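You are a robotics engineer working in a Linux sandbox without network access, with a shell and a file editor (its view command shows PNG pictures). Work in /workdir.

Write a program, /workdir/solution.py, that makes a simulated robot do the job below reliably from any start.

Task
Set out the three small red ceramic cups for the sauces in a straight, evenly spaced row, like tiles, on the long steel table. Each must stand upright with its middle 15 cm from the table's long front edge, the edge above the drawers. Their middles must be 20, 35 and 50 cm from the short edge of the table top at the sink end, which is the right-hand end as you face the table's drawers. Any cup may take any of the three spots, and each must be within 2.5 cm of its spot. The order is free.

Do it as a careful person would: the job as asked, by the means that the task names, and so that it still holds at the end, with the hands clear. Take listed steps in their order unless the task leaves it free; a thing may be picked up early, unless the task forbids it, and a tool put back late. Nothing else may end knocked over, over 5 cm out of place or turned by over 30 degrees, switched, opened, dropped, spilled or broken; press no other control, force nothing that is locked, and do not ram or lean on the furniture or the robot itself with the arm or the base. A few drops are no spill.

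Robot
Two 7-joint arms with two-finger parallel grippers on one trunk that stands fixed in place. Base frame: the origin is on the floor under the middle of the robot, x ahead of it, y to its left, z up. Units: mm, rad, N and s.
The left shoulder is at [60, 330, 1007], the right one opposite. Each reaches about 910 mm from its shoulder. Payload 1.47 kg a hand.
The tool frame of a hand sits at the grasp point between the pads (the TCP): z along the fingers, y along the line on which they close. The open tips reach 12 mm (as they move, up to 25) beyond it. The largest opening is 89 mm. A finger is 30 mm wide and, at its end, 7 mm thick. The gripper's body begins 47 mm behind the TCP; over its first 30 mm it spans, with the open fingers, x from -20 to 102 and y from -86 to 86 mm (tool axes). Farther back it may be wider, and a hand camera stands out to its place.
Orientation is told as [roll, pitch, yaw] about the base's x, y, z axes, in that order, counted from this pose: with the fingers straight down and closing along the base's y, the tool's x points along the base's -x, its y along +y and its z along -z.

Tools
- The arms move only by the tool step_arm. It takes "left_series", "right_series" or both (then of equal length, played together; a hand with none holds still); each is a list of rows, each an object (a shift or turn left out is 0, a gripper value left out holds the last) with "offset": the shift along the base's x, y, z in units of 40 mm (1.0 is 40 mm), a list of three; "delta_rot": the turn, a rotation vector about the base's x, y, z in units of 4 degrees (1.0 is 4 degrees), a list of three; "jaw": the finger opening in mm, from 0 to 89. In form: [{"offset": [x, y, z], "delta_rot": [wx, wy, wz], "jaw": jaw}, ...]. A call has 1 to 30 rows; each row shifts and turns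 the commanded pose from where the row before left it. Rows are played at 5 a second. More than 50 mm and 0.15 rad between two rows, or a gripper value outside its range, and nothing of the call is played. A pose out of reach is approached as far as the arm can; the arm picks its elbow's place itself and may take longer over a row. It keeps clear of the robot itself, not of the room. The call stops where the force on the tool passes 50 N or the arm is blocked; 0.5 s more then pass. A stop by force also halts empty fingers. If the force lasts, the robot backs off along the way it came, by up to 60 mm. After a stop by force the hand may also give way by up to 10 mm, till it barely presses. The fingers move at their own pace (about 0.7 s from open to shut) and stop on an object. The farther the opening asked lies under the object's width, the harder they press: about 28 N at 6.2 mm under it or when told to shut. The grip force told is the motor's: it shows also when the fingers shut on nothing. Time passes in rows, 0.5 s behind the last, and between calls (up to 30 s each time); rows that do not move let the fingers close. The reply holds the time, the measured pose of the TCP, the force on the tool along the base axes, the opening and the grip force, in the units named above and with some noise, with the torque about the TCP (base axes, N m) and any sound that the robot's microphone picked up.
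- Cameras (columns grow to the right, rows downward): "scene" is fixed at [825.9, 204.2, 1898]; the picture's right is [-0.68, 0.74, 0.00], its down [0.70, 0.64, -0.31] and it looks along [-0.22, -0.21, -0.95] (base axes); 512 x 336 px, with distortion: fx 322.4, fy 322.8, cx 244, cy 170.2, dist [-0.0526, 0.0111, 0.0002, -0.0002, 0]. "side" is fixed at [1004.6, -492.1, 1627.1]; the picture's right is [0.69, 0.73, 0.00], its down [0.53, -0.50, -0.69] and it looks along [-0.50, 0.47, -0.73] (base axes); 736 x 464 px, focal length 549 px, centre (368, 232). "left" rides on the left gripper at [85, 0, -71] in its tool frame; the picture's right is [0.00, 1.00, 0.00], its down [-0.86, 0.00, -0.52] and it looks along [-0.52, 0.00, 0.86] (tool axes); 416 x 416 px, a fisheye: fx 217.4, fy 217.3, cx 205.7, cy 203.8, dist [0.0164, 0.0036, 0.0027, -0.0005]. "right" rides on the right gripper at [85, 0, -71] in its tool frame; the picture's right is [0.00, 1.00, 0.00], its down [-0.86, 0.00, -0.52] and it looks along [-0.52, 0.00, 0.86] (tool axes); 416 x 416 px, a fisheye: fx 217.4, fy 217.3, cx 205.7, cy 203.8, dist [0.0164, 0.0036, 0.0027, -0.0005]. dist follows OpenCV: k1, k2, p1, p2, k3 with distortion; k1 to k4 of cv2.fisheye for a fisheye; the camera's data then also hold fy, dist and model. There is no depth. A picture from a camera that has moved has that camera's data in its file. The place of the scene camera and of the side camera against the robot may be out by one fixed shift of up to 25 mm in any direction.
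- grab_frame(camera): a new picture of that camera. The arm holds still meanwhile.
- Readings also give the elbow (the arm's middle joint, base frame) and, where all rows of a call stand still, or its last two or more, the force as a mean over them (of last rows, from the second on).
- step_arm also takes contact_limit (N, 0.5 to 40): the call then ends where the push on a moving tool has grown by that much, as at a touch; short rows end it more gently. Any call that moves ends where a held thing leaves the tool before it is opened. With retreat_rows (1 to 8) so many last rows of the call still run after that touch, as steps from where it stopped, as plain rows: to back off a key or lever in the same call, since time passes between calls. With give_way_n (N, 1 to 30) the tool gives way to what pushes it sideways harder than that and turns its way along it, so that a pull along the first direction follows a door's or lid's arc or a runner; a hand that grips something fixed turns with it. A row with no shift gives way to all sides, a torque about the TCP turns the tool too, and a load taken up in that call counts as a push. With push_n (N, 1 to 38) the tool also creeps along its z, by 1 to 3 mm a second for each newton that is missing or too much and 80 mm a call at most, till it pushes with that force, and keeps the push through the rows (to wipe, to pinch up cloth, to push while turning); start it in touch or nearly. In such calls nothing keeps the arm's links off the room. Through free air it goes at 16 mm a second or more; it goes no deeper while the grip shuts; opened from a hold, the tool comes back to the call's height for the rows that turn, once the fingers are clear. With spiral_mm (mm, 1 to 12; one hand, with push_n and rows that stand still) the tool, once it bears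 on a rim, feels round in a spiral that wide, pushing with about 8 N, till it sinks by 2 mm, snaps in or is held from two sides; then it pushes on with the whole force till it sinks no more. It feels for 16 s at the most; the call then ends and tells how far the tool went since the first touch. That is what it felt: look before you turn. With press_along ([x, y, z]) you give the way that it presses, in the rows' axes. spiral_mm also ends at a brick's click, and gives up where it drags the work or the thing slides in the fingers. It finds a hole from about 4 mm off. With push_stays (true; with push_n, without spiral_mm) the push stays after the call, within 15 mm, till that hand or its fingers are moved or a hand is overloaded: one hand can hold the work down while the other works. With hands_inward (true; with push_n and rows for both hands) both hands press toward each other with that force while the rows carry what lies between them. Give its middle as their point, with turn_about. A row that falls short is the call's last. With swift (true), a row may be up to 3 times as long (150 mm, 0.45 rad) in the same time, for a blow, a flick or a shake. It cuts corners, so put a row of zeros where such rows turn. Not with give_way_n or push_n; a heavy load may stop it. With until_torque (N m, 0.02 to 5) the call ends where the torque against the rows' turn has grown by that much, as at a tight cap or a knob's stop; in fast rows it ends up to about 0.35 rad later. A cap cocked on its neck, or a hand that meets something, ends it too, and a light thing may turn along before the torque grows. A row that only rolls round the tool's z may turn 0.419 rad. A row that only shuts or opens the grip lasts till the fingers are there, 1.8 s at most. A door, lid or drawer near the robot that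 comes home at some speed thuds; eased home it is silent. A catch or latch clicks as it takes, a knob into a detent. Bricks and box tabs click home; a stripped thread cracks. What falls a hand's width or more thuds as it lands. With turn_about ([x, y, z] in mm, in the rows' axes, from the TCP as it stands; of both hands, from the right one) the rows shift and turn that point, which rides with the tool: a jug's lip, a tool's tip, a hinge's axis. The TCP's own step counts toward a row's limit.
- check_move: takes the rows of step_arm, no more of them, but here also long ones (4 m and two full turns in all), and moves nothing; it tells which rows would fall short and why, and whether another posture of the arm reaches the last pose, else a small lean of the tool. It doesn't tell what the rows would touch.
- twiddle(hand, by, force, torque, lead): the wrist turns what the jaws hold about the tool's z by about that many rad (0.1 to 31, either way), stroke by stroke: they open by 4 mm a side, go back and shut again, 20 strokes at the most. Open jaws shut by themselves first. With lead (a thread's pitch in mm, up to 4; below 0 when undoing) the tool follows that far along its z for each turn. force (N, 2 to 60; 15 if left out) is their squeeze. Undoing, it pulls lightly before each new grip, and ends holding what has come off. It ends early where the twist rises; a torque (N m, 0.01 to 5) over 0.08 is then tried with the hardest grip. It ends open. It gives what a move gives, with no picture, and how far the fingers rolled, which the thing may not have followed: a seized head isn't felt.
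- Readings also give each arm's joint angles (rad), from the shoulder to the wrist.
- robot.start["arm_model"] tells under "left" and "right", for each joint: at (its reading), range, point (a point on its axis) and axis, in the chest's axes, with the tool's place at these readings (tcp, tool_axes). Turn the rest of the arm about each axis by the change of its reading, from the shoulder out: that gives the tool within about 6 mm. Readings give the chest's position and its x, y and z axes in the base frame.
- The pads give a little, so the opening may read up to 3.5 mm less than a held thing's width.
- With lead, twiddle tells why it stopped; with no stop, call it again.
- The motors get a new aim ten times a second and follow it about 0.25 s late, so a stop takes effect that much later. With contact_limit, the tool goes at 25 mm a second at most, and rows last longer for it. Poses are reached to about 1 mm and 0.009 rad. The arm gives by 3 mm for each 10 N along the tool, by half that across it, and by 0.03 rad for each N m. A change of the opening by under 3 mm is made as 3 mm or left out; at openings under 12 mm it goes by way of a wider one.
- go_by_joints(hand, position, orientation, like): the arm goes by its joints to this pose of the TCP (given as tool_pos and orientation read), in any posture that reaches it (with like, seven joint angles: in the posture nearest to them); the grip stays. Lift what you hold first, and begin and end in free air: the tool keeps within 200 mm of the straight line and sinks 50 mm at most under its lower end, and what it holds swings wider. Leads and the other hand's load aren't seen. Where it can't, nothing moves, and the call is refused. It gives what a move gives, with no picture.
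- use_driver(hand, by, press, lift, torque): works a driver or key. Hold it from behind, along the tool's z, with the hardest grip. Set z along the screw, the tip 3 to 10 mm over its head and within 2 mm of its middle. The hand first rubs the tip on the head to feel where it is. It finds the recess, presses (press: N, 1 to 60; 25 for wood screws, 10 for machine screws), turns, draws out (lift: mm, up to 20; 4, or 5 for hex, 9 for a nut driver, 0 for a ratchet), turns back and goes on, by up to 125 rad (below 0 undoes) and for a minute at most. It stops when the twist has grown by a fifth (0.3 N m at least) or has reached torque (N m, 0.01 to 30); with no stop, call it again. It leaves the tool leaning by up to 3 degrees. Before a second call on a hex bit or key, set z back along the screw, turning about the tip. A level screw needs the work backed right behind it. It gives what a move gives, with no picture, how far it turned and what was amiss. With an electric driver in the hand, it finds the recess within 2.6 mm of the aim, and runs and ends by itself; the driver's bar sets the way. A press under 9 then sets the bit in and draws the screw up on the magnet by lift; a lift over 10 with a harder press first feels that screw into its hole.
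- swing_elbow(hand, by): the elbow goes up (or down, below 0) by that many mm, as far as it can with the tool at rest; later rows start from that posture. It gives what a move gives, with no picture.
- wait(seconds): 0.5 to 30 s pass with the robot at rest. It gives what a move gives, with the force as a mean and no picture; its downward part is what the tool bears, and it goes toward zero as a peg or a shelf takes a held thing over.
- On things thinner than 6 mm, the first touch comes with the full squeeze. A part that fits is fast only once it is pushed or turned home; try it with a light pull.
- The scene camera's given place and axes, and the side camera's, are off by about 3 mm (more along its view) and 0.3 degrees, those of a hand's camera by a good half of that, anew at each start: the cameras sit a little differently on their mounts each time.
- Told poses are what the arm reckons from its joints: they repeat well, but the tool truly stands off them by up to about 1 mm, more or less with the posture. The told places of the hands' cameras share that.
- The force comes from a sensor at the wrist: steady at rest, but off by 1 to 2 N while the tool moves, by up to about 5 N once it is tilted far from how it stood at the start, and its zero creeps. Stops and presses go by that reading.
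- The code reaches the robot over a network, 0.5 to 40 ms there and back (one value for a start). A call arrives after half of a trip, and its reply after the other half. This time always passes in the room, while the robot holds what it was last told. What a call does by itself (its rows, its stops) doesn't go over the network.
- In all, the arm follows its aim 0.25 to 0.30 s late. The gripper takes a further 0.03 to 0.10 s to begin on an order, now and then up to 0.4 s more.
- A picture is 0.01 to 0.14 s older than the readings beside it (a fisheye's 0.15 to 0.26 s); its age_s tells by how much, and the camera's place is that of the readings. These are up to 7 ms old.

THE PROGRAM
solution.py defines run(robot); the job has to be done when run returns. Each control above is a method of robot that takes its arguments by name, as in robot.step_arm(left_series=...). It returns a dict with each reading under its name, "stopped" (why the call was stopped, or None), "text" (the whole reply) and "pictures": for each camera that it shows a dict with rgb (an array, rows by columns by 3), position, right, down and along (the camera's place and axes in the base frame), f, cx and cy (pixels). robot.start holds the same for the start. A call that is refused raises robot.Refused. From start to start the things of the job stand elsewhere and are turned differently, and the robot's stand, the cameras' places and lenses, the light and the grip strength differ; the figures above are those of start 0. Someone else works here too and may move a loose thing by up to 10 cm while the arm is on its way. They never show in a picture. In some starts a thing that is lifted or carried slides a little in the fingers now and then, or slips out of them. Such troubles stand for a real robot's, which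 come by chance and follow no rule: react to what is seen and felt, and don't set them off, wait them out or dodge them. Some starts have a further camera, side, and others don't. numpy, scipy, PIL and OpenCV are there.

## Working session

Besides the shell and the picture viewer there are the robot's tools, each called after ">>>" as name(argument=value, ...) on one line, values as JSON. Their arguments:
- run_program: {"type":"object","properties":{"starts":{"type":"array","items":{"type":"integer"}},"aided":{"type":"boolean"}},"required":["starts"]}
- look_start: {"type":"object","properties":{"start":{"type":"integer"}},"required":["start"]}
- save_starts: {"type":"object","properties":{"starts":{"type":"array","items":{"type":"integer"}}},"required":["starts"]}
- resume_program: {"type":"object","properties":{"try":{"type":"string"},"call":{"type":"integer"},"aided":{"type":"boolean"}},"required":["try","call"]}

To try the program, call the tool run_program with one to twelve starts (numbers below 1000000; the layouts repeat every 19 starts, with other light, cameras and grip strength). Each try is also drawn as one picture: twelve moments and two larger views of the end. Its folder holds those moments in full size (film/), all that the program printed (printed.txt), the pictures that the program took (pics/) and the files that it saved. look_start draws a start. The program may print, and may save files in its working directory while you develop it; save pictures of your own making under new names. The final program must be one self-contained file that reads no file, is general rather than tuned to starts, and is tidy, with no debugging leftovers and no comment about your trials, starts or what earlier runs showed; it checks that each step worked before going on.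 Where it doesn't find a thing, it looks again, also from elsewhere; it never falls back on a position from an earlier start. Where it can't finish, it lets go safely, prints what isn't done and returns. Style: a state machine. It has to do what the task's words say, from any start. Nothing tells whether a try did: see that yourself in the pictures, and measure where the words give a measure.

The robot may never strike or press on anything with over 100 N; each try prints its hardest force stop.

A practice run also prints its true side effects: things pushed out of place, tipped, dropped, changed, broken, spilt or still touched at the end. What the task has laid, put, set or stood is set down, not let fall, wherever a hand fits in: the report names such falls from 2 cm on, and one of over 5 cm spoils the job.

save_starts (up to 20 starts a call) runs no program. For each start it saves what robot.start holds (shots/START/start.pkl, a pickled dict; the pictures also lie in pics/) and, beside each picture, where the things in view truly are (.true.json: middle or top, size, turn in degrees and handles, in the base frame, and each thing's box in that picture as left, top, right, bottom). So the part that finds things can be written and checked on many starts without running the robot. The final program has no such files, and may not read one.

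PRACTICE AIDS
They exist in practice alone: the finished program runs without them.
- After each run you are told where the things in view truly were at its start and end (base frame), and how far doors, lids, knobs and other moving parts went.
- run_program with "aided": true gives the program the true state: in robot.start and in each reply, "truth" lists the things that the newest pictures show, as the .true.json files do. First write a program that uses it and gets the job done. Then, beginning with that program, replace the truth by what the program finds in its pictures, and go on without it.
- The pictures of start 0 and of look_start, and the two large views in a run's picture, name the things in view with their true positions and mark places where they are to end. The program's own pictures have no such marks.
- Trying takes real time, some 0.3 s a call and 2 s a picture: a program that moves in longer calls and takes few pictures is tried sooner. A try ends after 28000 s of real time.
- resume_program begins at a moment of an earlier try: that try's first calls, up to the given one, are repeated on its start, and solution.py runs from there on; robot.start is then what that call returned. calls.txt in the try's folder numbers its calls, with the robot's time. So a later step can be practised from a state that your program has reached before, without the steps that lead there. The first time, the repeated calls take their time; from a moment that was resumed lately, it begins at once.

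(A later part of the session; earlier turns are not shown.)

>>> run_program(starts=[201,202,203,204,205,206,207,208])

```text
start 201: the program ran to its end; ended at 131 s after 81 calls; force stops 0; side effects: none; picture: runs/008_start201/film.png
truly, at the start (base frame, mm): ramekin middle [552.0, 65.0, 883.0], turned -126.0 degrees; front of the carving table top [585.0, -50.0, 860.0], turned 0.0 degrees; ramekin middle [639.0, 221.0, 883.0], turned 88.0 degrees; ramekin middle [588.0, 465.0, 883.0], turned -121.0 degrees
truly, at the end (base frame, mm): ramekin middle [599.0, -299.0, 883.0], turned -161.0 degrees; front of the carving table top [585.0, -50.0, 860.0], turned 0.0 degrees; ramekin middle [601.0, -151.0, 883.0], turned 61.0 degrees; ramekin middle [601.0, 0.0, 883.0], turned -161.0 degrees; kitchen scale tare button middle [764.0, -125.0, 879.0], slid to -0.0 (shut 0.0, open 2.0); meat claw middle [782.0, 134.0, 871.0], turned 8.0 degrees; kitchen scale middle [850.0, -70.0, 869.0], turned -90.0 degrees; tea towel middle [905.0, -338.0, 863.0], its own corners [[738.0, -224.0, 861.0], [740.0, -229.0, 863.0], [747.0, -228.0, 864.0], [751.0, -228.0, 866.0]], 27% lying open
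truly, parts that move: kitchen scale tare button slides from 0 (shut) to 2 (open) mm: -0 at the start, -0 to -0 on the way, -0 at the end; right table drawer slides from 0 (shut) to 380 (open) mm: 0 at the start, 0 to 0 on the way, 0 at the end; middle table drawer slides from 0 (shut) to 380 (open) mm: 0 at the start, 0 to 0 on the way, 0 at the end
right: [553.  67.] to [ 600. -300.]
left: [641. 223.] to [ 600. -150.]
left: [590. 468.] to [601.   0.]
Done: the cups stand within 3 mm of their spots.

start 202: the program ran to its end; ended at 163 s after 110 calls; force stops 0; side effects: none; picture: runs/008_start202/film.png
truly, at the start (base frame, mm): ramekin middle [613.0, -129.0, 883.0], turned 163.0 degrees; front of the carving table top [685.0, -100.0, 860.0], turned 0.0 degrees; ramekin middle [740.0, 200.0, 883.0], turned 0.0 degrees; ramekin middle [596.0, 286.0, 883.0], turned -47.0 degrees
truly, at the end (base frame, mm): ramekin middle [698.0, -348.0, 883.0], turned 147.0 degrees; front of the carving table top [685.0, -100.0, 860.0], turned 0.0 degrees; ramekin middle [698.0, -198.0, 883.0], turned -32.0 degrees; ramekin middle [698.0, -47.0, 883.0], turned -70.0 degrees; kitchen scale tare button middle [864.0, -175.0, 879.0], slid to -0.0 (shut 0.0, open 2.0); meat claw middle [882.0, 84.0, 871.0], turned 8.0 degrees
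truly, parts that move: kitchen scale tare button slides from 0 (shut) to 2 (open) mm: -0 at the start, -0 to -0 on the way, -0 at the end; right table drawer slides from 0 (shut) to 380 (open) mm: 0 at the start, 0 to 0 on the way, 0 at the end; middle table drawer slides from 0 (shut) to 380 (open) mm: 0 at the start, 0 to 0 on the way, 0 at the end
right: [ 612. -130.] to [ 698. -348.]
The cup is not where it was seen. 
right: [ 628. -185.] to [ 698. -348.]
left: [740. 201.] to [658.   2.]
right: [657.   2.] to [ 698. -198.]
left: [597. 288.] to [698. -48.]
Done: the cups stand within 2 mm of their spots.

start 203: the program ran to its end; ended at 126 s after 81 calls; force stops 0; side effects: none; picture: runs/008_start203/film.png
truly, at the start (base frame, mm): ramekin middle [655.0, -100.0, 883.0], turned -34.0 degrees; front of the carving table top [635.0, -100.0, 860.0], turned 0.0 degrees; ramekin middle [655.0, 102.0, 883.0], turned -63.0 degrees; ramekin middle [629.0, 469.0, 883.0], turned -127.0 degrees
truly, at the end (base frame, mm): ramekin middle [650.0, -346.0, 883.0], turned -58.0 degrees; front of the carving table top [635.0, -100.0, 860.0], turned 0.0 degrees; ramekin middle [649.0, -198.0, 883.0], turned -89.0 degrees; ramekin middle [647.0, -48.0, 883.0], turned -172.0 degrees; kitchen scale tare button middle [814.0, -175.0, 879.0], slid to -0.0 (shut 0.0, open 2.0); meat claw middle [832.0, 84.0, 871.0], turned 8.0 degrees; kitchen scale middle [900.0, -120.0, 869.0], turned -90.0 degrees
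truly, parts that move: kitchen scale tare button slides from 0 (shut) to 2 (open) mm: -0 at the start, -0 to -0 on the way, -0 at the end; right table drawer slides from 0 (shut) to 380 (open) mm: 0 at the start, 0 to 0 on the way, 0 at the end; middle table drawer slides from 0 (shut) to 380 (open) mm: 0 at the start, 0 to 0 on the way, 0 at the end
right: [ 656. -100.] to [ 650. -347.]
right: [656. 102.] to [ 649. -197.]
left: [629. 470.] to [648. -47.]
Done: the cups stand within 2 mm of their spots.

start 204: the program ran to its end; ended at 154 s after 100 calls; force stops 0; side effects: none; picture: runs/008_start204/film.png
truly, at the start (base frame, mm): ramekin middle [570.0, -60.0, 883.0], turned -25.0 degrees; front of the carving table top [635.0, -100.0, 860.0], turned 0.0 degrees; ramekin middle [693.0, 109.0, 883.0], turned 101.0 degrees; ramekin middle [675.0, 350.0, 883.0], turned 96.0 degrees
truly, at the end (base frame, mm): ramekin middle [649.0, -347.0, 883.0], turned -53.0 degrees; front of the carving table top [635.0, -100.0, 860.0], turned 0.0 degrees; ramekin middle [649.0, -197.0, 883.0], turned 71.0 degrees; ramekin middle [649.0, -45.0, 883.0], turned 60.0 degrees; kitchen scale tare button middle [814.0, -175.0, 879.0], slid to -0.0 (shut 0.0, open 2.0); meat claw middle [832.0, 84.0, 871.0], turned 8.0 degrees; kitchen scale middle [900.0, -120.0, 869.0], turned -90.0 degrees
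truly, parts that move: kitchen scale tare button slides from 0 (shut) to 2 (open) mm: -0 at the start, -0 to -0 on the way, -0 at the end; right table drawer slides from 0 (shut) to 380 (open) mm: 0 at the start, 0 to 0 on the way, 0 at the end; middle table drawer slides from 0 (shut) to 380 (open) mm: 0 at the start, 0 to 0 on the way, 0 at the end
right: [567. -61.] to [ 648. -346.]
left: [690. 106.] to [608.   4.]
right: [607.   2.] to [ 648. -196.]
left: [672. 346.] to [648. -46.]
Done: the cups stand within 4 mm of their spots.

start 205: the program ran to its end; ended at 171 s after 111 calls; force stops 0; side effects: none; picture: runs/008_start205/film.png
truly, at the start (base frame, mm): ramekin middle [601.0, 169.0, 883.0], turned -40.0 degrees; front of the carving table top [685.0, -50.0, 860.0], turned 0.0 degrees; ramekin middle [740.0, 250.0, 883.0], turned 0.0 degrees; ramekin middle [687.0, 381.0, 883.0], turned 7.0 degrees
truly, at the end (base frame, mm): ramekin middle [700.0, -295.0, 883.0], turned -76.0 degrees; front of the carving table top [685.0, -50.0, 860.0], turned 0.0 degrees; ramekin middle [700.0, -145.0, 883.0], turned -24.0 degrees; ramekin middle [701.0, 5.0, 883.0], turned -21.0 degrees; kitchen scale tare button middle [864.0, -125.0, 879.0], slid to -0.0 (shut 0.0, open 2.0); meat claw middle [882.0, 134.0, 871.0], turned 8.0 degrees
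truly, parts that move: kitchen scale tare button slides from 0 (shut) to 2 (open) mm: -0 at the start, -0 to -0 on the way, -0 at the end; right table drawer slides from 0 (shut) to 380 (open) mm: 0 at the start, 0 to 0 on the way, 0 at the end; middle table drawer slides from 0 (shut) to 380 (open) mm: 0 at the start, 0 to 0 on the way, 0 at the end
right: [602. 167.] to [ 699. -295.]
left: [740. 247.] to [661.   5.]
The cup is not where it was seen. 
left: [698. 217.] to [661.   5.]
right: [661.   6.] to [ 700. -145.]
left: [688. 377.] to [701.   5.]
Done: the cups stand within 2 mm of their spots.

start 206: the program ran to its end; ended at 152 s after 101 calls; force stops 0; side effects: none; picture: runs/008_start206/film.png
truly, at the start (base frame, mm): ramekin middle [625.0, 7.0, 883.0], turned -106.0 degrees; front of the carving table top [685.0, 0.0, 860.0], turned 0.0 degrees; ramekin middle [732.0, 272.0, 883.0], turned 90.0 degrees; ramekin middle [687.0, 448.0, 883.0], turned 82.0 degrees
truly, at the end (base frame, mm): ramekin middle [702.0, -244.0, 883.0], turned -124.0 degrees; front of the carving table top [685.0, 0.0, 860.0], turned 0.0 degrees; ramekin middle [701.0, -95.0, 883.0], turned 62.0 degrees; ramekin middle [703.0, 56.0, 883.0], turned 50.0 degrees; meat claw middle [882.0, 184.0, 871.0], turned 8.0 degrees; kitchen scale tare button middle [864.0, -75.0, 879.0], slid to -0.0 (shut 0.0, open 2.0)
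truly, parts that move: kitchen scale tare button slides from 0 (shut) to 2 (open) mm: -0 at the start, -0 to -0 on the way, -0 at the end; right table drawer slides from 0 (shut) to 380 (open) mm: 0 at the start, 0 to 0 on the way, 0 at the end; middle table drawer slides from 0 (shut) to 380 (open) mm: 0 at the start, 0 to 0 on the way, 0 at the end
right: [626.   7.] to [ 701. -245.]
left: [733. 269.] to [662.   5.]
right: [663.   5.] to [702. -95.]
left: [688. 444.] to [702.  55.]
Done: the cups stand within 3 mm of their spots.

start 207: the program ran to its end; ended at 160 s after 102 calls; force stops 0; side effects: none; picture: runs/008_start207/film.png
truly, at the start (base frame, mm): ramekin middle [614.0, 41.0, 883.0], turned -53.0 degrees; front of the carving table top [685.0, -50.0, 860.0], turned 0.0 degrees; ramekin middle [666.0, 249.0, 883.0], turned -66.0 degrees; ramekin middle [647.0, 388.0, 883.0], turned 82.0 degrees
truly, at the end (base frame, mm): ramekin middle [701.0, -299.0, 883.0], turned -87.0 degrees; front of the carving table top [685.0, -50.0, 860.0], turned 0.0 degrees; ramekin middle [699.0, -150.0, 883.0], turned -103.0 degrees; ramekin middle [700.0, 1.0, 883.0], turned 48.0 degrees; meat claw middle [882.0, 134.0, 871.0], turned 8.0 degrees; kitchen scale tare button middle [864.0, -125.0, 879.0], slid to -0.0 (shut 0.0, open 2.0)
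truly, parts that move: kitchen scale tare button slides from 0 (shut) to 2 (open) mm: -0 at the start, -0 to -0 on the way, -0 at the end; right table drawer slides from 0 (shut) to 380 (open) mm: 0 at the start, 0 to 0 on the way, 0 at the end; middle table drawer slides from 0 (shut) to 380 (open) mm: 0 at the start, 0 to 0 on the way, 0 at the end
right: [614.  44.] to [ 700. -299.]
left: [664. 251.] to [659.   1.]
right: [659.   3.] to [ 700. -149.]
left: [645. 389.] to [699.   1.]
Done: the cups stand within 2 mm of their spots.

start 208: the program ran to its end; ended at 127 s after 81 calls; force stops 0; side effects: none; picture: runs/008_start208/film.png
truly, at the start (base frame, mm): ramekin middle [585.0, 146.0, 883.0], turned 92.0 degrees; front of the carving table top [585.0, -50.0, 860.0], turned 0.0 degrees; ramekin middle [640.0, 250.0, 883.0], turned 0.0 degrees; ramekin middle [522.0, 264.0, 883.0], turned 95.0 degrees
truly, at the end (base frame, mm): ramekin middle [602.0, -294.0, 883.0], turned 55.0 degrees; front of the carving table top [585.0, -50.0, 860.0], turned 0.0 degrees; ramekin middle [601.0, -143.0, 883.0], turned -7.0 degrees; ramekin middle [601.0, 7.0, 883.0], turned 70.0 degrees; kitchen scale tare button middle [764.0, -125.0, 879.0], slid to -0.0 (shut 0.0, open 2.0); meat claw middle [782.0, 134.0, 871.0], turned 8.0 degrees; kitchen scale middle [850.0, -70.0, 869.0], turned -90.0 degrees; tea towel middle [905.0, -338.0, 863.0], its own corners [[738.0, -224.0, 861.0], [740.0, -229.0, 863.0], [747.0, -228.0, 864.0], [751.0, -228.0, 866.0]], 27% lying open
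truly, parts that move: kitchen scale tare button slides from 0 (shut) to 2 (open) mm: -0 at the start, -0 to -0 on the way, -0 at the end; right table drawer slides from 0 (shut) to 380 (open) mm: 0 at the start, 0 to 0 on the way, 0 at the end; middle table drawer slides from 0 (shut) to 380 (open) mm: 0 at the start, 0 to 0 on the way, 0 at the end
right: [583. 145.] to [ 602. -293.]
left: [636. 248.] to [ 601. -143.]
left: [519. 262.] to [601.   7.]
Done: the cups stand within 3 mm of their spots.
```

>>> run_program(starts=[210,211,212,213,214,215,216,217,218,219])

```text
start 210: the program ran to its end; ended at 124 s after 81 calls; force stops 0; side effects: none; picture: runs/009_start210/film.png
truly, at the start (base frame, mm): ramekin middle [619.0, -57.0, 883.0], turned 135.0 degrees; front of the carving table top [585.0, -100.0, 860.0], turned 0.0 degrees; ramekin middle [647.0, 96.0, 883.0], turned -3.0 degrees; ramekin middle [568.0, 333.0, 883.0], turned -74.0 degrees
truly, at the end (base frame, mm): ramekin middle [600.0, -345.0, 883.0], turned 107.0 degrees; front of the carving table top [585.0, -100.0, 860.0], turned 0.0 degrees; ramekin middle [599.0, -195.0, 883.0], turned -24.0 degrees; ramekin middle [598.0, -45.0, 883.0], turned -110.0 degrees; kitchen scale tare button middle [764.0, -175.0, 879.0], slid to -0.0 (shut 0.0, open 2.0); meat claw middle [782.0, 84.0, 871.0], turned 8.0 degrees; kitchen scale middle [850.0, -120.0, 869.0], turned -90.0 degrees
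truly, parts that move: kitchen scale tare button slides from 0 (shut) to 2 (open) mm: -0 at the start, -0 to -0 on the way, -0 at the end; middle table drawer slides from 0 (shut) to 380 (open) mm: 0 at the start, 0 to 0 on the way, 0 at the end; right table drawer slides from 0 (shut) to 380 (open) mm: 0 at the start, 0 to 0 on the way, 0 at the end
right: [619. -58.] to [ 600. -345.]
right: [646.  93.] to [ 599. -195.]
left: [567. 332.] to [598. -45.]
Done: the cups stand within 3 mm of their spots.

start 211: the program ran to its end; ended at 131 s after 81 calls; force stops 0; side effects: none; picture: runs/009_start211/film.png
truly, at the start (base frame, mm): ramekin middle [497.0, 171.0, 883.0], turned 14.0 degrees; front of the carving table top [585.0, 0.0, 860.0], turned 0.0 degrees; ramekin middle [616.0, 282.0, 883.0], turned 179.0 degrees; ramekin middle [618.0, 460.0, 883.0], turned -91.0 degrees
truly, at the end (base frame, mm): ramekin middle [600.0, -250.0, 883.0], turned -28.0 degrees; front of the carving table top [585.0, 0.0, 860.0], turned 0.0 degrees; ramekin middle [602.0, -99.0, 883.0], turned 145.0 degrees; ramekin middle [602.0, 51.0, 883.0], turned -132.0 degrees; meat claw middle [782.0, 184.0, 871.0], turned 8.0 degrees; kitchen scale tare button middle [764.0, -75.0, 879.0], slid to -0.0 (shut 0.0, open 2.0); tea towel middle [905.0, -288.0, 863.0], its own corners [[738.0, -174.0, 861.0], [740.0, -179.0, 863.0], [747.0, -178.0, 864.0], [751.0, -178.0, 866.0]], 27% lying open; meat claw middle [937.0, 181.0, 871.0], turned -6.0 degrees
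truly, parts that move: kitchen scale tare button slides from 0 (shut) to 2 (open) mm: -0 at the start, -0 to -0 on the way, -0 at the end; right table drawer slides from 0 (shut) to 380 (open) mm: 0 at the start, 0 to 0 on the way, 0 at the end; middle table drawer slides from 0 (shut) to 380 (open) mm: 0 at the start, 0 to 0 on the way, 0 at the end
right: [495. 171.] to [ 601. -250.]
left: [614. 282.] to [ 601. -100.]
left: [616. 460.] to [601.  50.]
Done: the cups stand within 1 mm of their spots.

start 212: the program ran to its end; ended at 148 s after 91 calls; force stops 0; side effects: none; picture: runs/009_start212/film.png
truly, at the start (base frame, mm): ramekin middle [558.0, 210.0, 883.0], turned 101.0 degrees; front of the carving table top [635.0, 0.0, 860.0], turned 0.0 degrees; ramekin middle [689.0, 156.0, 883.0], turned -73.0 degrees; ramekin middle [690.0, 439.0, 883.0], turned 112.0 degrees
truly, at the end (base frame, mm): ramekin middle [649.0, -249.0, 883.0], turned 60.0 degrees; front of the carving table top [635.0, 0.0, 860.0], turned 0.0 degrees; ramekin middle [650.0, -97.0, 883.0], turned -103.0 degrees; ramekin middle [651.0, 54.0, 883.0], turned 78.0 degrees; meat claw middle [832.0, 184.0, 871.0], turned 8.0 degrees; kitchen scale tare button middle [814.0, -75.0, 879.0], slid to -0.0 (shut 0.0, open 2.0)
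truly, parts that move: kitchen scale tare button slides from 0 (shut) to 2 (open) mm: -0 at the start, -0 to -0 on the way, -0 at the end; right table drawer slides from 0 (shut) to 380 (open) mm: 0 at the start, 0 to 0 on the way, 0 at the end; middle table drawer slides from 0 (shut) to 380 (open) mm: 0 at the start, 0 to 0 on the way, 0 at the end
left: [686. 157.] to [609.   1.]
The cup is not where it was seen. 
right: [556. 211.] to [ 649. -249.]
left: [703. 254.] to [649. -99.]
left: [689. 438.] to [649.  51.]
Done: the cups stand within 3 mm of their spots.

start 213: the program ran to its end; ended at 154 s after 100 calls; force stops 0; side effects: none; picture: runs/009_start213/film.png
truly, at the start (base frame, mm): ramekin middle [587.0, -136.0, 883.0], turned -154.0 degrees; front of the carving table top [635.0, -100.0, 860.0], turned 0.0 degrees; ramekin middle [690.0, 200.0, 883.0], turned 0.0 degrees; ramekin middle [572.0, 208.0, 883.0], turned -85.0 degrees
truly, at the end (base frame, mm): ramekin middle [652.0, -354.0, 883.0], turned 178.0 degrees; front of the carving table top [635.0, -100.0, 860.0], turned 0.0 degrees; ramekin middle [649.0, -205.0, 883.0], turned -11.0 degrees; ramekin middle [650.0, -53.0, 883.0], turned -100.0 degrees; kitchen scale tare button middle [814.0, -175.0, 879.0], slid to -0.0 (shut 0.0, open 2.0); meat claw middle [832.0, 84.0, 871.0], turned 8.0 degrees; kitchen scale middle [900.0, -120.0, 869.0], turned -90.0 degrees
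truly, parts that move: kitchen scale tare button slides from 0 (shut) to 2 (open) mm: -0 at the start, -0 to -0 on the way, -0 at the end; right table drawer slides from 0 (shut) to 380 (open) mm: 0 at the start, 0 to 0 on the way, 0 at the end; middle table drawer slides from 0 (shut) to 380 (open) mm: 0 at the start, 0 to 0 on the way, 0 at the end
right: [ 587. -136.] to [ 649. -354.]
left: [691. 201.] to [610.  -4.]
right: [610.  -1.] to [ 649. -204.]
left: [573. 209.] to [650. -54.]
Done: the cups stand within 4 mm of their spots.

start 214: the program ran to its end; ended at 142 s after 93 calls; force stops 0; side effects: none; picture: runs/009_start214/film.png
truly, at the start (base frame, mm): ramekin middle [635.0, -3.0, 883.0], turned 104.0 degrees; front of the carving table top [585.0, -50.0, 860.0], turned 0.0 degrees; ramekin middle [540.0, 225.0, 883.0], turned 161.0 degrees; ramekin middle [498.0, 360.0, 883.0], turned -46.0 degrees
truly, at the end (base frame, mm): ramekin middle [597.0, -297.0, 883.0], turned 73.0 degrees; front of the carving table top [585.0, -50.0, 860.0], turned 0.0 degrees; ramekin middle [597.0, -148.0, 883.0], turned 129.0 degrees; ramekin middle [597.0, 2.0, 883.0], turned -81.0 degrees; kitchen scale tare button middle [764.0, -125.0, 879.0], slid to -0.0 (shut 0.0, open 2.0); meat claw middle [782.0, 134.0, 871.0], turned 8.0 degrees; kitchen scale middle [850.0, -70.0, 869.0], turned -90.0 degrees; tea towel middle [905.0, -338.0, 863.0], its own corners [[738.0, -224.0, 861.0], [740.0, -229.0, 863.0], [747.0, -228.0, 864.0], [751.0, -228.0, 866.0]], 27% lying open
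truly, parts that move: kitchen scale tare button slides from 0 (shut) to 2 (open) mm: -0 at the start, -0 to -0 on the way, -0 at the end; right table drawer slides from 0 (shut) to 380 (open) mm: 0 at the start, 0 to 0 on the way, 0 at the end; middle table drawer slides from 0 (shut) to 380 (open) mm: 0 at the start, 0 to 0 on the way, 0 at the end
right: [632.  -5.] to [ 597. -297.]
The cup is not where it was seen. 
right: [629.  72.] to [ 597. -297.]
left: [538. 225.] to [ 597. -147.]
left: [496. 360.] to [597.   3.]
Done: the cups stand within 5 mm of their spots.

start 215: the program ran to its end; ended at 188 s after 129 calls; force stops 0; side effects: none; picture: runs/009_start215/film.png
truly, at the start (base frame, mm): ramekin middle [564.0, 239.0, 883.0], turned -28.0 degrees; front of the carving table top [635.0, -50.0, 860.0], turned 0.0 degrees; ramekin middle [690.0, 250.0, 883.0], turned 0.0 degrees; ramekin middle [540.0, 372.0, 883.0], turned 177.0 degrees
truly, at the end (base frame, mm): ramekin middle [649.0, -297.0, 883.0], turned -73.0 degrees; front of the carving table top [635.0, -50.0, 860.0], turned 0.0 degrees; ramekin middle [650.0, -147.0, 883.0], turned -31.0 degrees; ramekin middle [648.0, 3.0, 883.0], turned 145.0 degrees; kitchen scale tare button middle [814.0, -125.0, 879.0], slid to -0.0 (shut 0.0, open 2.0); meat claw middle [832.0, 134.0, 871.0], turned 8.0 degrees
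truly, parts that move: kitchen scale tare button slides from 0 (shut) to 2 (open) mm: -0 at the start, -0 to -0 on the way, -0 at the end; right table drawer slides from 0 (shut) to 380 (open) mm: 0 at the start, 0 to 0 on the way, 0 at the end; middle table drawer slides from 0 (shut) to 380 (open) mm: 0 at the start, 0 to 0 on the way, 0 at the end
left: [564. 238.] to [609.   3.]
right: [606.   2.] to [ 649. -297.]
left: [689. 248.] to [609.   3.]
right: [607.   3.] to [ 649. -147.]
The cup is not where it was seen. 
right: [558. -79.] to [ 649. -147.]
left: [540. 370.] to [649.   3.]
Done: the cups stand within 3 mm of their spots.

start 216: the program ran to its end; ended at 170 s after 111 calls; force stops 0; side effects: none; picture: runs/009_start216/film.png
truly, at the start (base frame, mm): ramekin middle [540.0, 51.0, 883.0], turned 4.0 degrees; front of the carving table top [635.0, -50.0, 860.0], turned 0.0 degrees; ramekin middle [669.0, 238.0, 883.0], turned 38.0 degrees; ramekin middle [676.0, 440.0, 883.0], turned 118.0 degrees
truly, at the end (base frame, mm): ramekin middle [650.0, -297.0, 883.0], turned -24.0 degrees; front of the carving table top [635.0, -50.0, 860.0], turned 0.0 degrees; ramekin middle [650.0, -148.0, 883.0], turned 6.0 degrees; ramekin middle [650.0, 2.0, 883.0], turned 85.0 degrees; kitchen scale tare button middle [814.0, -125.0, 879.0], slid to -0.0 (shut 0.0, open 2.0); meat claw middle [832.0, 134.0, 871.0], turned 8.0 degrees
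truly, parts that move: kitchen scale tare button slides from 0 (shut) to 2 (open) mm: -0 at the start, -0 to -0 on the way, -0 at the end; right table drawer slides from 0 (shut) to 380 (open) mm: 0 at the start, 0 to 0 on the way, 0 at the end; middle table drawer slides from 0 (shut) to 380 (open) mm: 0 at the start, 0 to 0 on the way, 0 at the end
right: [540.  49.] to [ 649. -298.]
The cup is not where it was seen. 
right: [593.   5.] to [ 649. -298.]
left: [671. 237.] to [611.   2.]
right: [612.   0.] to [ 650. -148.]
left: [678. 438.] to [651.   2.]
Done: the cups stand within 2 mm of their spots.

start 217: the program ran to its end; ended at 163 s after 110 calls; force stops 0; side effects: none; picture: runs/009_start217/film.png
truly, at the start (base frame, mm): ramekin middle [617.0, -92.0, 883.0], turned -123.0 degrees; front of the carving table top [635.0, -50.0, 860.0], turned 0.0 degrees; ramekin middle [693.0, 177.0, 883.0], turned -172.0 degrees; ramekin middle [619.0, 363.0, 883.0], turned -101.0 degrees
truly, at the end (base frame, mm): ramekin middle [650.0, -302.0, 883.0], turned -151.0 degrees; front of the carving table top [635.0, -50.0, 860.0], turned 0.0 degrees; ramekin middle [650.0, -151.0, 883.0], turned 153.0 degrees; ramekin middle [649.0, -4.0, 883.0], turned -131.0 degrees; kitchen scale tare button middle [814.0, -125.0, 879.0], slid to -0.0 (shut 0.0, open 2.0); meat claw middle [832.0, 134.0, 871.0], turned 8.0 degrees
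truly, parts that move: kitchen scale tare button slides from 0 (shut) to 2 (open) mm: -0 at the start, -0 to -0 on the way, -0 at the end; right table drawer slides from 0 (shut) to 380 (open) mm: 0 at the start, 0 to 0 on the way, 0 at the end; middle table drawer slides from 0 (shut) to 380 (open) mm: 0 at the start, 0 to 0 on the way, 0 at the end
right: [620. -94.] to [ 650. -303.]
left: [695. 175.] to [609.  -3.]
The cup is not where it was seen. 
left: [621. 195.] to [609.  -3.]
right: [611.  -5.] to [ 650. -153.]
left: [619. 364.] to [649.  -3.]
Done: the cups stand within 4 mm of their spots.

start 218: the program ran to its end; ended at 170 s after 111 calls; force stops 0; side effects: none; picture: runs/009_start218/film.png
truly, at the start (base frame, mm): ramekin middle [703.0, -16.0, 883.0], turned -59.0 degrees; front of the carving table top [685.0, -100.0, 860.0], turned 0.0 degrees; ramekin middle [686.0, 209.0, 883.0], turned 40.0 degrees; ramekin middle [711.0, 502.0, 883.0], turned 175.0 degrees
truly, at the end (base frame, mm): ramekin middle [699.0, -346.0, 883.0], turned -80.0 degrees; front of the carving table top [685.0, -100.0, 860.0], turned 0.0 degrees; ramekin middle [697.0, -196.0, 883.0], turned 4.0 degrees; ramekin middle [696.0, -47.0, 883.0], turned 127.0 degrees; kitchen scale tare button middle [864.0, -175.0, 879.0], slid to -0.0 (shut 0.0, open 2.0); meat claw middle [882.0, 84.0, 871.0], turned 8.0 degrees
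truly, parts that move: kitchen scale tare button slides from 0 (shut) to 2 (open) mm: -0 at the start, -0 to -0 on the way, -0 at the end; right table drawer slides from 0 (shut) to 380 (open) mm: 0 at the start, 0 to 0 on the way, 0 at the end; middle table drawer slides from 0 (shut) to 380 (open) mm: 0 at the start, 0 to 0 on the way, 0 at the end
right: [701. -19.] to [ 698. -347.]
The cup is not where it was seen. 
right: [740. -71.] to [ 698. -347.]
left: [682. 206.] to [657.   3.]
right: [656.   0.] to [ 698. -197.]
left: [709. 501.] to [697. -47.]
Done: the cups stand within 5 mm of their spots.

start 219: the program ran to its end; ended at 155 s after 100 calls; force stops 0; side effects: none; picture: runs/009_start219/film.png
truly, at the start (base frame, mm): ramekin middle [583.0, -44.0, 883.0], turned 143.0 degrees; front of the carving table top [635.0, -50.0, 860.0], turned 0.0 degrees; ramekin middle [657.0, 188.0, 883.0], turned -1.0 degrees; ramekin middle [550.0, 446.0, 883.0], turned -112.0 degrees
truly, at the end (base frame, mm): ramekin middle [649.0, -301.0, 883.0], turned 114.0 degrees; front of the carving table top [635.0, -50.0, 860.0], turned 0.0 degrees; ramekin middle [651.0, -150.0, 883.0], turned -33.0 degrees; ramekin middle [651.0, -1.0, 883.0], turned -151.0 degrees; kitchen scale tare button middle [814.0, -125.0, 879.0], slid to -0.0 (shut 0.0, open 2.0); meat claw middle [832.0, 134.0, 871.0], turned 8.0 degrees
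truly, parts that move: kitchen scale tare button slides from 0 (shut) to 2 (open) mm: -0 at the start, -0 to -0 on the way, -0 at the end; right table drawer slides from 0 (shut) to 380 (open) mm: 0 at the start, 0 to 0 on the way, 0 at the end; middle table drawer slides from 0 (shut) to 380 (open) mm: 0 at the start, 0 to 0 on the way, 0 at the end
right: [583. -45.] to [ 649. -301.]
left: [657. 187.] to [611.  -0.]
right: [610.  -0.] to [ 650. -151.]
left: [551. 446.] to [651.  -1.]
Done: the cups stand within 2 mm of their spots.
```

```bash
cd /workdir && cp solution.py dev/v2.py && wc -l solution.py && sed -n 1,420p solution.py
```

```text
643 solution.py
"""Sets the three red sauce cups out in a row on the steel table.

The hand cameras give the table's height, its front right corner and the cups.
A cup is wider than the jaws open, so it is pinched by its wall. It is carried low,
set down by touch, and passed on by way of the table where one arm can't reach both
ends. After every move the table is surveyed anew, and the next move follows from that.

Units are mm, rad and N. A pose is [x, y, z, roll, pitch, yaw] in the base frame.
"""
from dataclasses import dataclass, replace
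from enum import Enum, auto
from itertools import islice, product

import cv2
import numpy as np
from scipy.ndimage import gaussian_filter1d, map_coordinates, maximum_filter
from scipy.optimize import linear_sum_assignment
from scipy.spatial.transform import Rotation

# The task
ROW_DEPTH = 150.0                   # from the front edge
SPOT_DISTANCES = (200.0, 350.0, 500.0)  # from the right-hand end
TOLERANCE = 25.0
GOOD_ENOUGH = 10.0                  # a cup seen farther off its spot is set again
MAX_ROUNDS = 24

# The cups
CUP_RADIUS = 45.0
CUP_HEIGHT = 45.0
RIM_RADIUS = 42.5                   # where the pale lining meets the red glaze
WALL_RADIUS = 40.0                  # middle of the wall where it is pinched
WALL_TAPER = 0.08
WALL_WIDTHS = (3.0, 18.0)           # openings that mean a wall is between the pads
LEAST_WEIGHT = 0.6

# Handling
SIDE = {"left": 1, "right": -1}
PINCH_DEPTH = 15.0                  # of the pads' middle under the rim
PAD_OFFSET = 9.0                    # of the pads' middle beyond the TCP, jaws nearly shut
PINCH_JAW = 34.0
OPEN_JAW = 89.0
HOVER = 48.0                        # rise that takes the finger tips clear of the rims
CARRY = 25.0                        # rise of a carried cup
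FAR_LEAN = 0.4                      # lean of the hand that adds to its reach
SWINGS = np.radians([0, -15, 15, -30, 30, -45, 45, -60, 60])  # round the cup, from its near side
PASSING_DISTANCE = 112.0            # between the middles of a carried and a standing cup
FINGER_RADIUS = 64.0                # from a cup's middle to the open outer finger
FINGER_ROOM = CUP_RADIUS + 24.0     # from there to the middle of any other cup
REACH_MARGIN = 14.0

# Poses for the left hand; those for the right are their mirror images.
REST = (400.0, 450.0, 1150.0, 0.0, 0.0, 0.9)
REST_JOINTS = [-0.2, -0.35, -0.1, 1.85, 0.0, 1.6, -2.55]
AHEAD = (580.0, 250.0, 1150.0, 0.0, 0.0, 0.15)
INNER = (530.0, 100.0, 1180.0, 0.0, 0.0, 0.0)
OUTER = (560.0, 470.0, 1130.0, 0.0, 0.0, 0.55)
FAR_OUT = (500.0, 650.0, 1130.0, 0.0, -0.15, 0.9)
NEAR = (470.0, 280.0, 1130.0, 0.0, -0.2, 0.2)
LOOKS = ((AHEAD, AHEAD), (INNER, OUTER), (OUTER, INNER), (FAR_OUT, FAR_OUT), (NEAR, NEAR))

# The space that is searched
TABLE_HEIGHTS = (740.0, 980.0)
TABLE_TURNS = np.radians(np.arange(-15.0, 15.1, 0.25))
CELL = 2.0
GRID = np.mgrid[250:1000:CELL, -950:950:CELL].transpose(1, 2, 0).astype(np.float32)


# ---------------------------------------------------------------- geometry

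def heading(angle):
    return np.stack([np.cos(angle), np.sin(angle)], axis=-1)


def distance(a, b):
    return np.linalg.norm(np.subtract(a, b), axis=-1)


def at_height(points, z):
    """Lifts points of the floor plan to the height z."""
    return np.concatenate([points, np.full_like(points[..., :1], z)], axis=-1)


def for_hand(hand, left_pose):
    side = SIDE[hand]
    return np.multiply(left_pose, [1, side, 1, side, 1, side])


def finger_direction(pose):
    return Rotation.from_euler("xyz", pose[3:]).apply([0.0, 0.0, -1.0])


@dataclass(frozen=True)
class Table:
    """The table top: its front right corner, its turn about the vertical and its height."""
    corner: np.ndarray
    turn: float
    z: float

    @property
    def rim_z(self):
        return self.z + CUP_HEIGHT

    def place(self, depth, from_end):
        return self.corner + depth * heading(self.turn) + from_end * heading(self.turn + np.pi / 2)

    @property
    def spots(self):
        return np.array([self.place(ROW_DEPTH, from_end) for from_end in SPOT_DISTANCES])


# ------------------------------------------------------------------ seeing

class View:
    """A picture of a hand's fisheye camera that can be read at points of the room."""

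    FIELD = np.radians(60.0)

    def __init__(self, picture):
        self.position = np.array(picture["position"], np.float32)
        self.axes = np.array([picture[axis] for axis in ("right", "down", "along")], np.float32)
        self.focal = np.array([picture["f"], picture["fy"]], np.float32)
        self.centre = np.array([picture["cx"], picture["cy"]], np.float32)
        self.distortion = [float(k) for k in picture["dist"]]
        rgb = picture["rgb"].astype(np.float32)
        # Most of the room is grey, so its median gives the colour cast and the exposure.
        lit = rgb[rgb.min(axis=2) > 20]
        cast = np.median(lit / lit.mean(axis=1, keepdims=True), axis=0)
        self.colour = rgb / (cast * np.median(lit))
        red, green, blue = cv2.split(self.colour)
        self.redness = (red - green - 0.5 * np.maximum(green - blue, 0)) / (red + 0.25)

    def read(self, image, points, z):
        """Reads an image at a 2D array of points on the plane z; NaN where out of view."""
        local = (at_height(points.astype(np.float32), z) - self.position) @ self.axes.T
        off_axis = np.hypot(local[..., 0], local[..., 1]) + 1e-6
        angle = np.arctan2(off_axis, local[..., 2])
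        k1, k2, k3, k4 = self.distortion
        square = angle * angle
        bent = angle * (1 + square * (k1 + square * (k2 + square * (k3 + square * k4))))
        pixels = local[..., :2] * (bent / off_axis)[..., None] * self.focal + self.centre
        pixels[angle > self.FIELD] = -10
        return cv2.remap(image, pixels, None, cv2.INTER_LINEAR, borderValue=(np.nan,) * 4)


def rim_map(view, rim_z):
    """How much each grid cell looks like the middle of a red ring with no red inside."""
    radius = np.hypot(*np.mgrid[-50:51:CELL, -50:51:CELL])
    glaze = (radius > RIM_RADIUS) & (radius < RIM_RADIUS + 4)
    lining = (radius > RIM_RADIUS - 7) & (radius < RIM_RADIUS - 1.5)
    inside = radius < RIM_RADIUS - 7
    kernel = glaze / glaze.sum() - lining / lining.sum() - inside / inside.sum()
    redness = np.clip(np.nan_to_num(view.read(view.redness, GRID, rim_z)), 0, 0.35)
    return np.maximum(cv2.filter2D(redness, -1, kernel.astype(np.float32)), 0)


def peaks(score, count):
    """Places and values of a map's highest peaks, at least a cup's radius apart."""
    is_peak = (score == maximum_filter(score, int(2 * CUP_RADIUS / CELL))) & (score > 0.02)
    order = np.argsort(-score[is_peak])[:count]
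    return GRID[is_peak][order].astype(float), score[is_peak][order]


def find_rim_height(views):
    """The height at which the rims have their true size and coincide in all views."""
    def agreement(z):
        return peaks(sum(np.sqrt(rim_map(view, z)) for view in views), 3)[1].sum()

    rough = max(np.arange(*TABLE_HEIGHTS, 12.0) + CUP_HEIGHT, key=agreement)
    return float(max(rough + np.arange(-9.0, 9.1, 1.5), key=agreement))


def fit_rim(view, guess, rim_z):
    """Fits a rim near a guess. Gives its middle and the share of it that shows (0: no cup)."""
    spokes = heading(np.linspace(0, 2 * np.pi, 72, endpoint=False))
    design = np.column_stack([spokes, np.ones(len(spokes))])
    stiffness = np.diag([0.01, 0.01, 2.0])  # the middle may shift, the radius hardly
    middle = np.array(guess, float)

    def along_spokes(image, radii):
        return view.read(image, middle + spokes[:, None] * radii[:, None], rim_z)

    for span in (7.0, 4.0):
        offsets = np.arange(-span, span, 0.25)
        rise = (along_spokes(view.redness, RIM_RADIUS + offsets + 1.5)
                - along_spokes(view.redness, RIM_RADIUS + offsets - 1.5))
        rise = gaussian_filter1d(np.nan_to_num(rise), 2, axis=1)
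        found = offsets[rise.argmax(axis=1)]
        weight = strength = np.clip(rise.max(axis=1) / 0.07, 0, 1)
        for scale in (4.0, 2.0, 1.0, 1.0):
            weighted = design.T * weight
            shift = np.linalg.solve(weighted @ design + stiffness, weighted @ found)
            miss = found - design @ shift
            weight = strength / (1 + (miss / scale) ** 2) ** 2
        middle += shift[:2]

    lining = np.linspace(5, RIM_RADIUS - 5, 10)
    is_pale = (np.mean(along_spokes(view.redness, lining) < 0.15) > 0.85
               and np.median(np.nan_to_num(along_spokes(view.colour, lining))) > 0.35)
    return middle, float(np.mean(strength * (np.abs(miss) < 1.5))) * is_pale


def find_cups(views, rim_z):
    """The middles of the upright cups in these views, three at the most."""
    sightings = [fit_rim(view, guess, rim_z)
                 for view in views for guess in peaks(rim_map(view, rim_z), 8)[0]]
    sightings = sorted((s for s in sightings if s[1] > 0.36), key=lambda s: -s[1])
    cups = []
    for middle, _ in sightings:
        if all(distance(middle, cup) > 1.8 * CUP_RADIUS for cup in cups):
            same = [s for s in sightings if distance(s[0], middle) < 15]
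            cups.append(np.average([s[0] for s in same], axis=0, weights=[s[1] ** 3 for s in same]))
    return cups[:len(SPOT_DISTANCES)]


def step_maps(view, z):
    """The colour steps across x and across y on the plane z, each from 0 to 1."""
    colour = view.read(view.colour, GRID, z)
    in_view = cv2.erode(np.isfinite(colour[..., 0]).astype(np.uint8), np.ones((9, 9), np.uint8))
    red, green, blue = cv2.split(np.log(np.nan_to_num(colour) + 0.1))
    tone = cv2.merge([green, 3 * (red - green), 3 * (blue - green)])
    tone = cv2.GaussianBlur(cv2.medianBlur(tone, 5), (0, 0), 1.0)
    steps = np.linalg.norm(np.gradient(tone, axis=(0, 1)), axis=-1) * in_view
    return steps / (steps + 0.06)


def find_table(views, z, cups):
    """Finds the top's front and right-hand edges around the cups, or gives None.

    Only steps that two views put in the same place count: those of the floor don't coincide.
    """
    across_x, across_y = np.sort([step_maps(view, z) for view in views], axis=0)[-2]

    def on_lines(steps, turn, offsets, span):
        points = offsets[:, None, None] * heading(turn) + span[:, None] * heading(turn + np.pi / 2)
        return map_coordinates(steps, np.moveaxis((points - GRID[0, 0]) / CELL, -1, 0), order=1)

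    def best_front(turn):
        offsets = min(cups @ heading(turn)) - np.arange(20.0, 300.0)
        scores = on_lines(across_x, turn, offsets, np.arange(-700.0, 700.0, 8.0)).mean(axis=1)
        return scores.max(), offsets[scores.argmax()], turn

    _, front, turn = max(best_front(turn) for turn in TABLE_TURNS)
    left = turn + np.pi / 2
    offsets = np.arange(GRID[0, 0, 1], min(cups @ heading(left)) - 20.0)
    end_scores = np.percentile(
        on_lines(across_y, left, offsets, -front - np.arange(10.0, 220.0, 4.0)), 30, axis=1)
    end = offsets[end_scores.argmax()]
    front_score = np.median(on_lines(across_x, turn, np.array([front]), end + np.arange(10.0, 250.0)))
    if min(front_score, end_scores.max()) < 0.25:
        return None
    return Table(front * heading(turn) + end * heading(left), turn, z)


# ---------------------------------------------------------------- planning

@dataclass(frozen=True)
class Pinch:
    """A hand's hold on the wall of a cup; angle points from the fingers to the cup's middle."""
    hand: str
    middle: np.ndarray
    rim_z: float
    angle: float
    lean: float

    def pose(self, rise=0.0):
        side = SIDE[self.hand]
        wall = self.middle - WALL_RADIUS * heading(self.angle)
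        pose = np.array([*wall, self.rim_z - PINCH_DEPTH + rise,
                         -side * WALL_TAPER, self.lean, self.angle + side * np.pi / 2])
        pose[:3] -= PAD_OFFSET * finger_direction(pose)
        return pose


class Reach:
    """How far an arm gets, from the lengths of its links."""

    def __init__(self, start, hand):
        model = start["arm_model"][hand]
        shoulder, elbow, wrist = (np.array(model["point"][joint]) for joint in (1, 3, 5))
        self.shoulder = start["chest position"] + shoulder @ np.array(start["chest axes"])
        self.length = distance(shoulder, elbow) + distance(elbow, wrist)
        wrist_to_tcp = np.array(model["tool_axes"]) @ (model["tcp"] - wrist)
        self.hand_offset, self.hand_length = np.hypot(*wrist_to_tcp[:2]), wrist_to_tcp[2]

    def spare(self, pose):
        """The length that the arm has left over at this pose."""
        fingers = finger_direction(pose)
        span = pose[:3] - self.hand_length * fingers - self.shoulder
        along = span @ fingers
        return self.length - np.hypot(along, distance(span, along * fingers) - self.hand_offset)


def way_is_free(cup, goal, others):
    """Whether a cup carried straight to its goal keeps its distance from the others."""
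    way = np.linspace(cup, goal, 100)
    return all(distance(way, other).min() >= min(PASSING_DISTANCE, distance(cup, other) - 2)
               for other in others)


def open_jobs(cups, spots, tolerance):
    """Pairs cups and spots in their order along the table, so that no ways cross.

    Gives (cup, spot, the other cups) for the cups that are off their spots.
    """
    if not cups:
        return []
    gaps = distance(spots[:, None], np.array(cups))
    return [(cups[c], spots[s], cups[:c] + cups[c + 1:])
            for s, c in zip(*linear_sum_assignment(gaps ** 2)) if gaps[s, c] > tolerance]


class Planner:
    """Lists the moves that bring the row forward, each as (pick, place), the best first."""

    def __init__(self, start, table):
        self.table = table
        self.reach = {hand: Reach(start, hand) for hand in SIDE}
        places = [table.place(depth, from_end)
                  for depth in (110.0, ROW_DEPTH) for from_end in np.arange(100.0, 1000.0, 25.0)]
        self.stopovers = sorted(
            places, key=lambda place: max(self.shoulder_distance(hand, place) for hand in SIDE))

    def shoulder_distance(self, hand, place):
        return distance(self.reach[hand].shoulder[:2], place)

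    def moves(self, jobs):
        for cup, spot, others in jobs:
            for leans in ((0.0,), (0.0, FAR_LEAN)):
                yield from self.carries(cup, spot, others, leans)
                for stop in self.stopovers:
                    if distance(cup, stop) > CUP_RADIUS and any(self.carries(stop, spot, others, leans)):
                        yield from self.carries(cup, stop, others, leans)

    def carries(self, cup, goal, others, leans):
        if not way_is_free(cup, goal, others):
            return
        hands = sorted(SIDE, key=lambda hand: self.shoulder_distance(hand, [cup, goal]).max())
        for lean, hand in product(leans, hands):
            yield from product(self.pinches(hand, cup, lean, others),
                               self.pinches(hand, goal, lean, others))

    def pinches(self, hand, middle, lean, others):
        """The holds on a cup at this place that are in reach and leave room for the fingers."""
        dx, dy = middle - self.reach[hand].shoulder[:2]
        for angle in np.arctan2(dy, dx) + SIDE[hand] * SWINGS:
            pinch = Pinch(hand, middle, self.table.rim_z, angle, lean)
            finger = middle - FINGER_RADIUS * heading(angle)
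            if (self.reach[hand].spare(pinch.pose(HOVER)) > REACH_MARGIN
                    and all(distance(finger, other) > FINGER_ROOM for other in others)):
                yield pinch


# ------------------------------------------------------------------ moving

def rows_along(poses):
    """The rows of step_arm that lead through these poses."""
    poses = np.array(poses)
    turned = Rotation.from_euler("xyz", poses[:, 3:])
    turns = (turned[1:] * turned[:-1].inv()).as_rotvec(degrees=True) / 4
    shifts = np.diff(poses[:, :3], axis=0) / 40
    return [{"offset": shift.tolist(), "delta_rot": turn.tolist()} for shift, turn in zip(shifts, turns)]


class Arms:
    """Both arms, with their latest readings."""

    MAX_ROWS = 30
    ROW_TURN = 0.09

    def __init__(self, robot):
        self.robot = robot
        self.readings = dict(robot.start)

    def pose(self, hand):
        """The measured pose, its yaw counted round the middle of the wrist's useful range."""
        roll, pitch, yaw = self.readings[f"{hand}_orientation"]
        middle = SIDE[hand] * np.pi / 2
        yaw = middle + (yaw - middle + np.pi) % (2 * np.pi) - np.pi
        return np.array([*self.readings[f"{hand}_tool_pos"], roll, pitch, yaw])

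    def is_at(self, hand, pose):
        error = self.pose(hand) - pose
        return np.linalg.norm(error[:3]) < 5 and np.linalg.norm(error[3:]) < 0.05

    def holds_wall(self, hand):
        return WALL_WIDTHS[0] < self.readings[f"{hand}_grip_width"] < WALL_WIDTHS[1]

    def move(self, targets, row_length=28.0, jaw=None, **options):
        """Takes hands straight to poses, easing in and out. Tells whether they got there unstopped."""
        changes = {hand: target - self.pose(hand) for hand, target in targets.items()}
        count = 1 + int(max(max(np.linalg.norm(change[:3]) / row_length,
                                np.linalg.norm(change[3:]) / self.ROW_TURN)
                            for change in changes.values()))
        share = np.linspace(0, 1, count + 1)[:, None]
        share = share * share * (3 - 2 * share)
        series = {f"{hand}_series": rows_along(self.pose(hand) + share * change)
                  for hand, change in changes.items()}
        if jaw is not None:
            for rows in series.values():
                rows[0]["jaw"] = jaw
        for first in range(0, count, self.MAX_ROWS):
            part = {name: rows[first:first + self.MAX_ROWS] for name, rows in series.items()}
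            self.readings.update(self.robot.step_arm(**part, **options))
            if self.readings["stopped"]:
                return False
        return all(self.is_at(hand, target) for hand, target in targets.items())

    def shift_height(self, hand, rise, **options):
        return self.move({hand: self.pose(hand) + [0, 0, rise, 0, 0, 0]}, **options)

    def can_follow(self, hand, poses):
        corners = [self.pose(hand), *poses]
        path = [pose for a, b in zip(corners, corners[1:]) for pose in np.linspace(a, b, 3, endpoint=False)]
        reply = self.robot.check_move(**{f"{hand}_series": rows_along([*path, corners[-1]])})
        return "fall short" not in reply["text"]

    def rest(self, hand):
        """Draws a hand back to its own side, in a posture that leaves the wrist free to turn."""
        pose = for_hand(hand, REST)
        if self.is_at(hand, pose):
```

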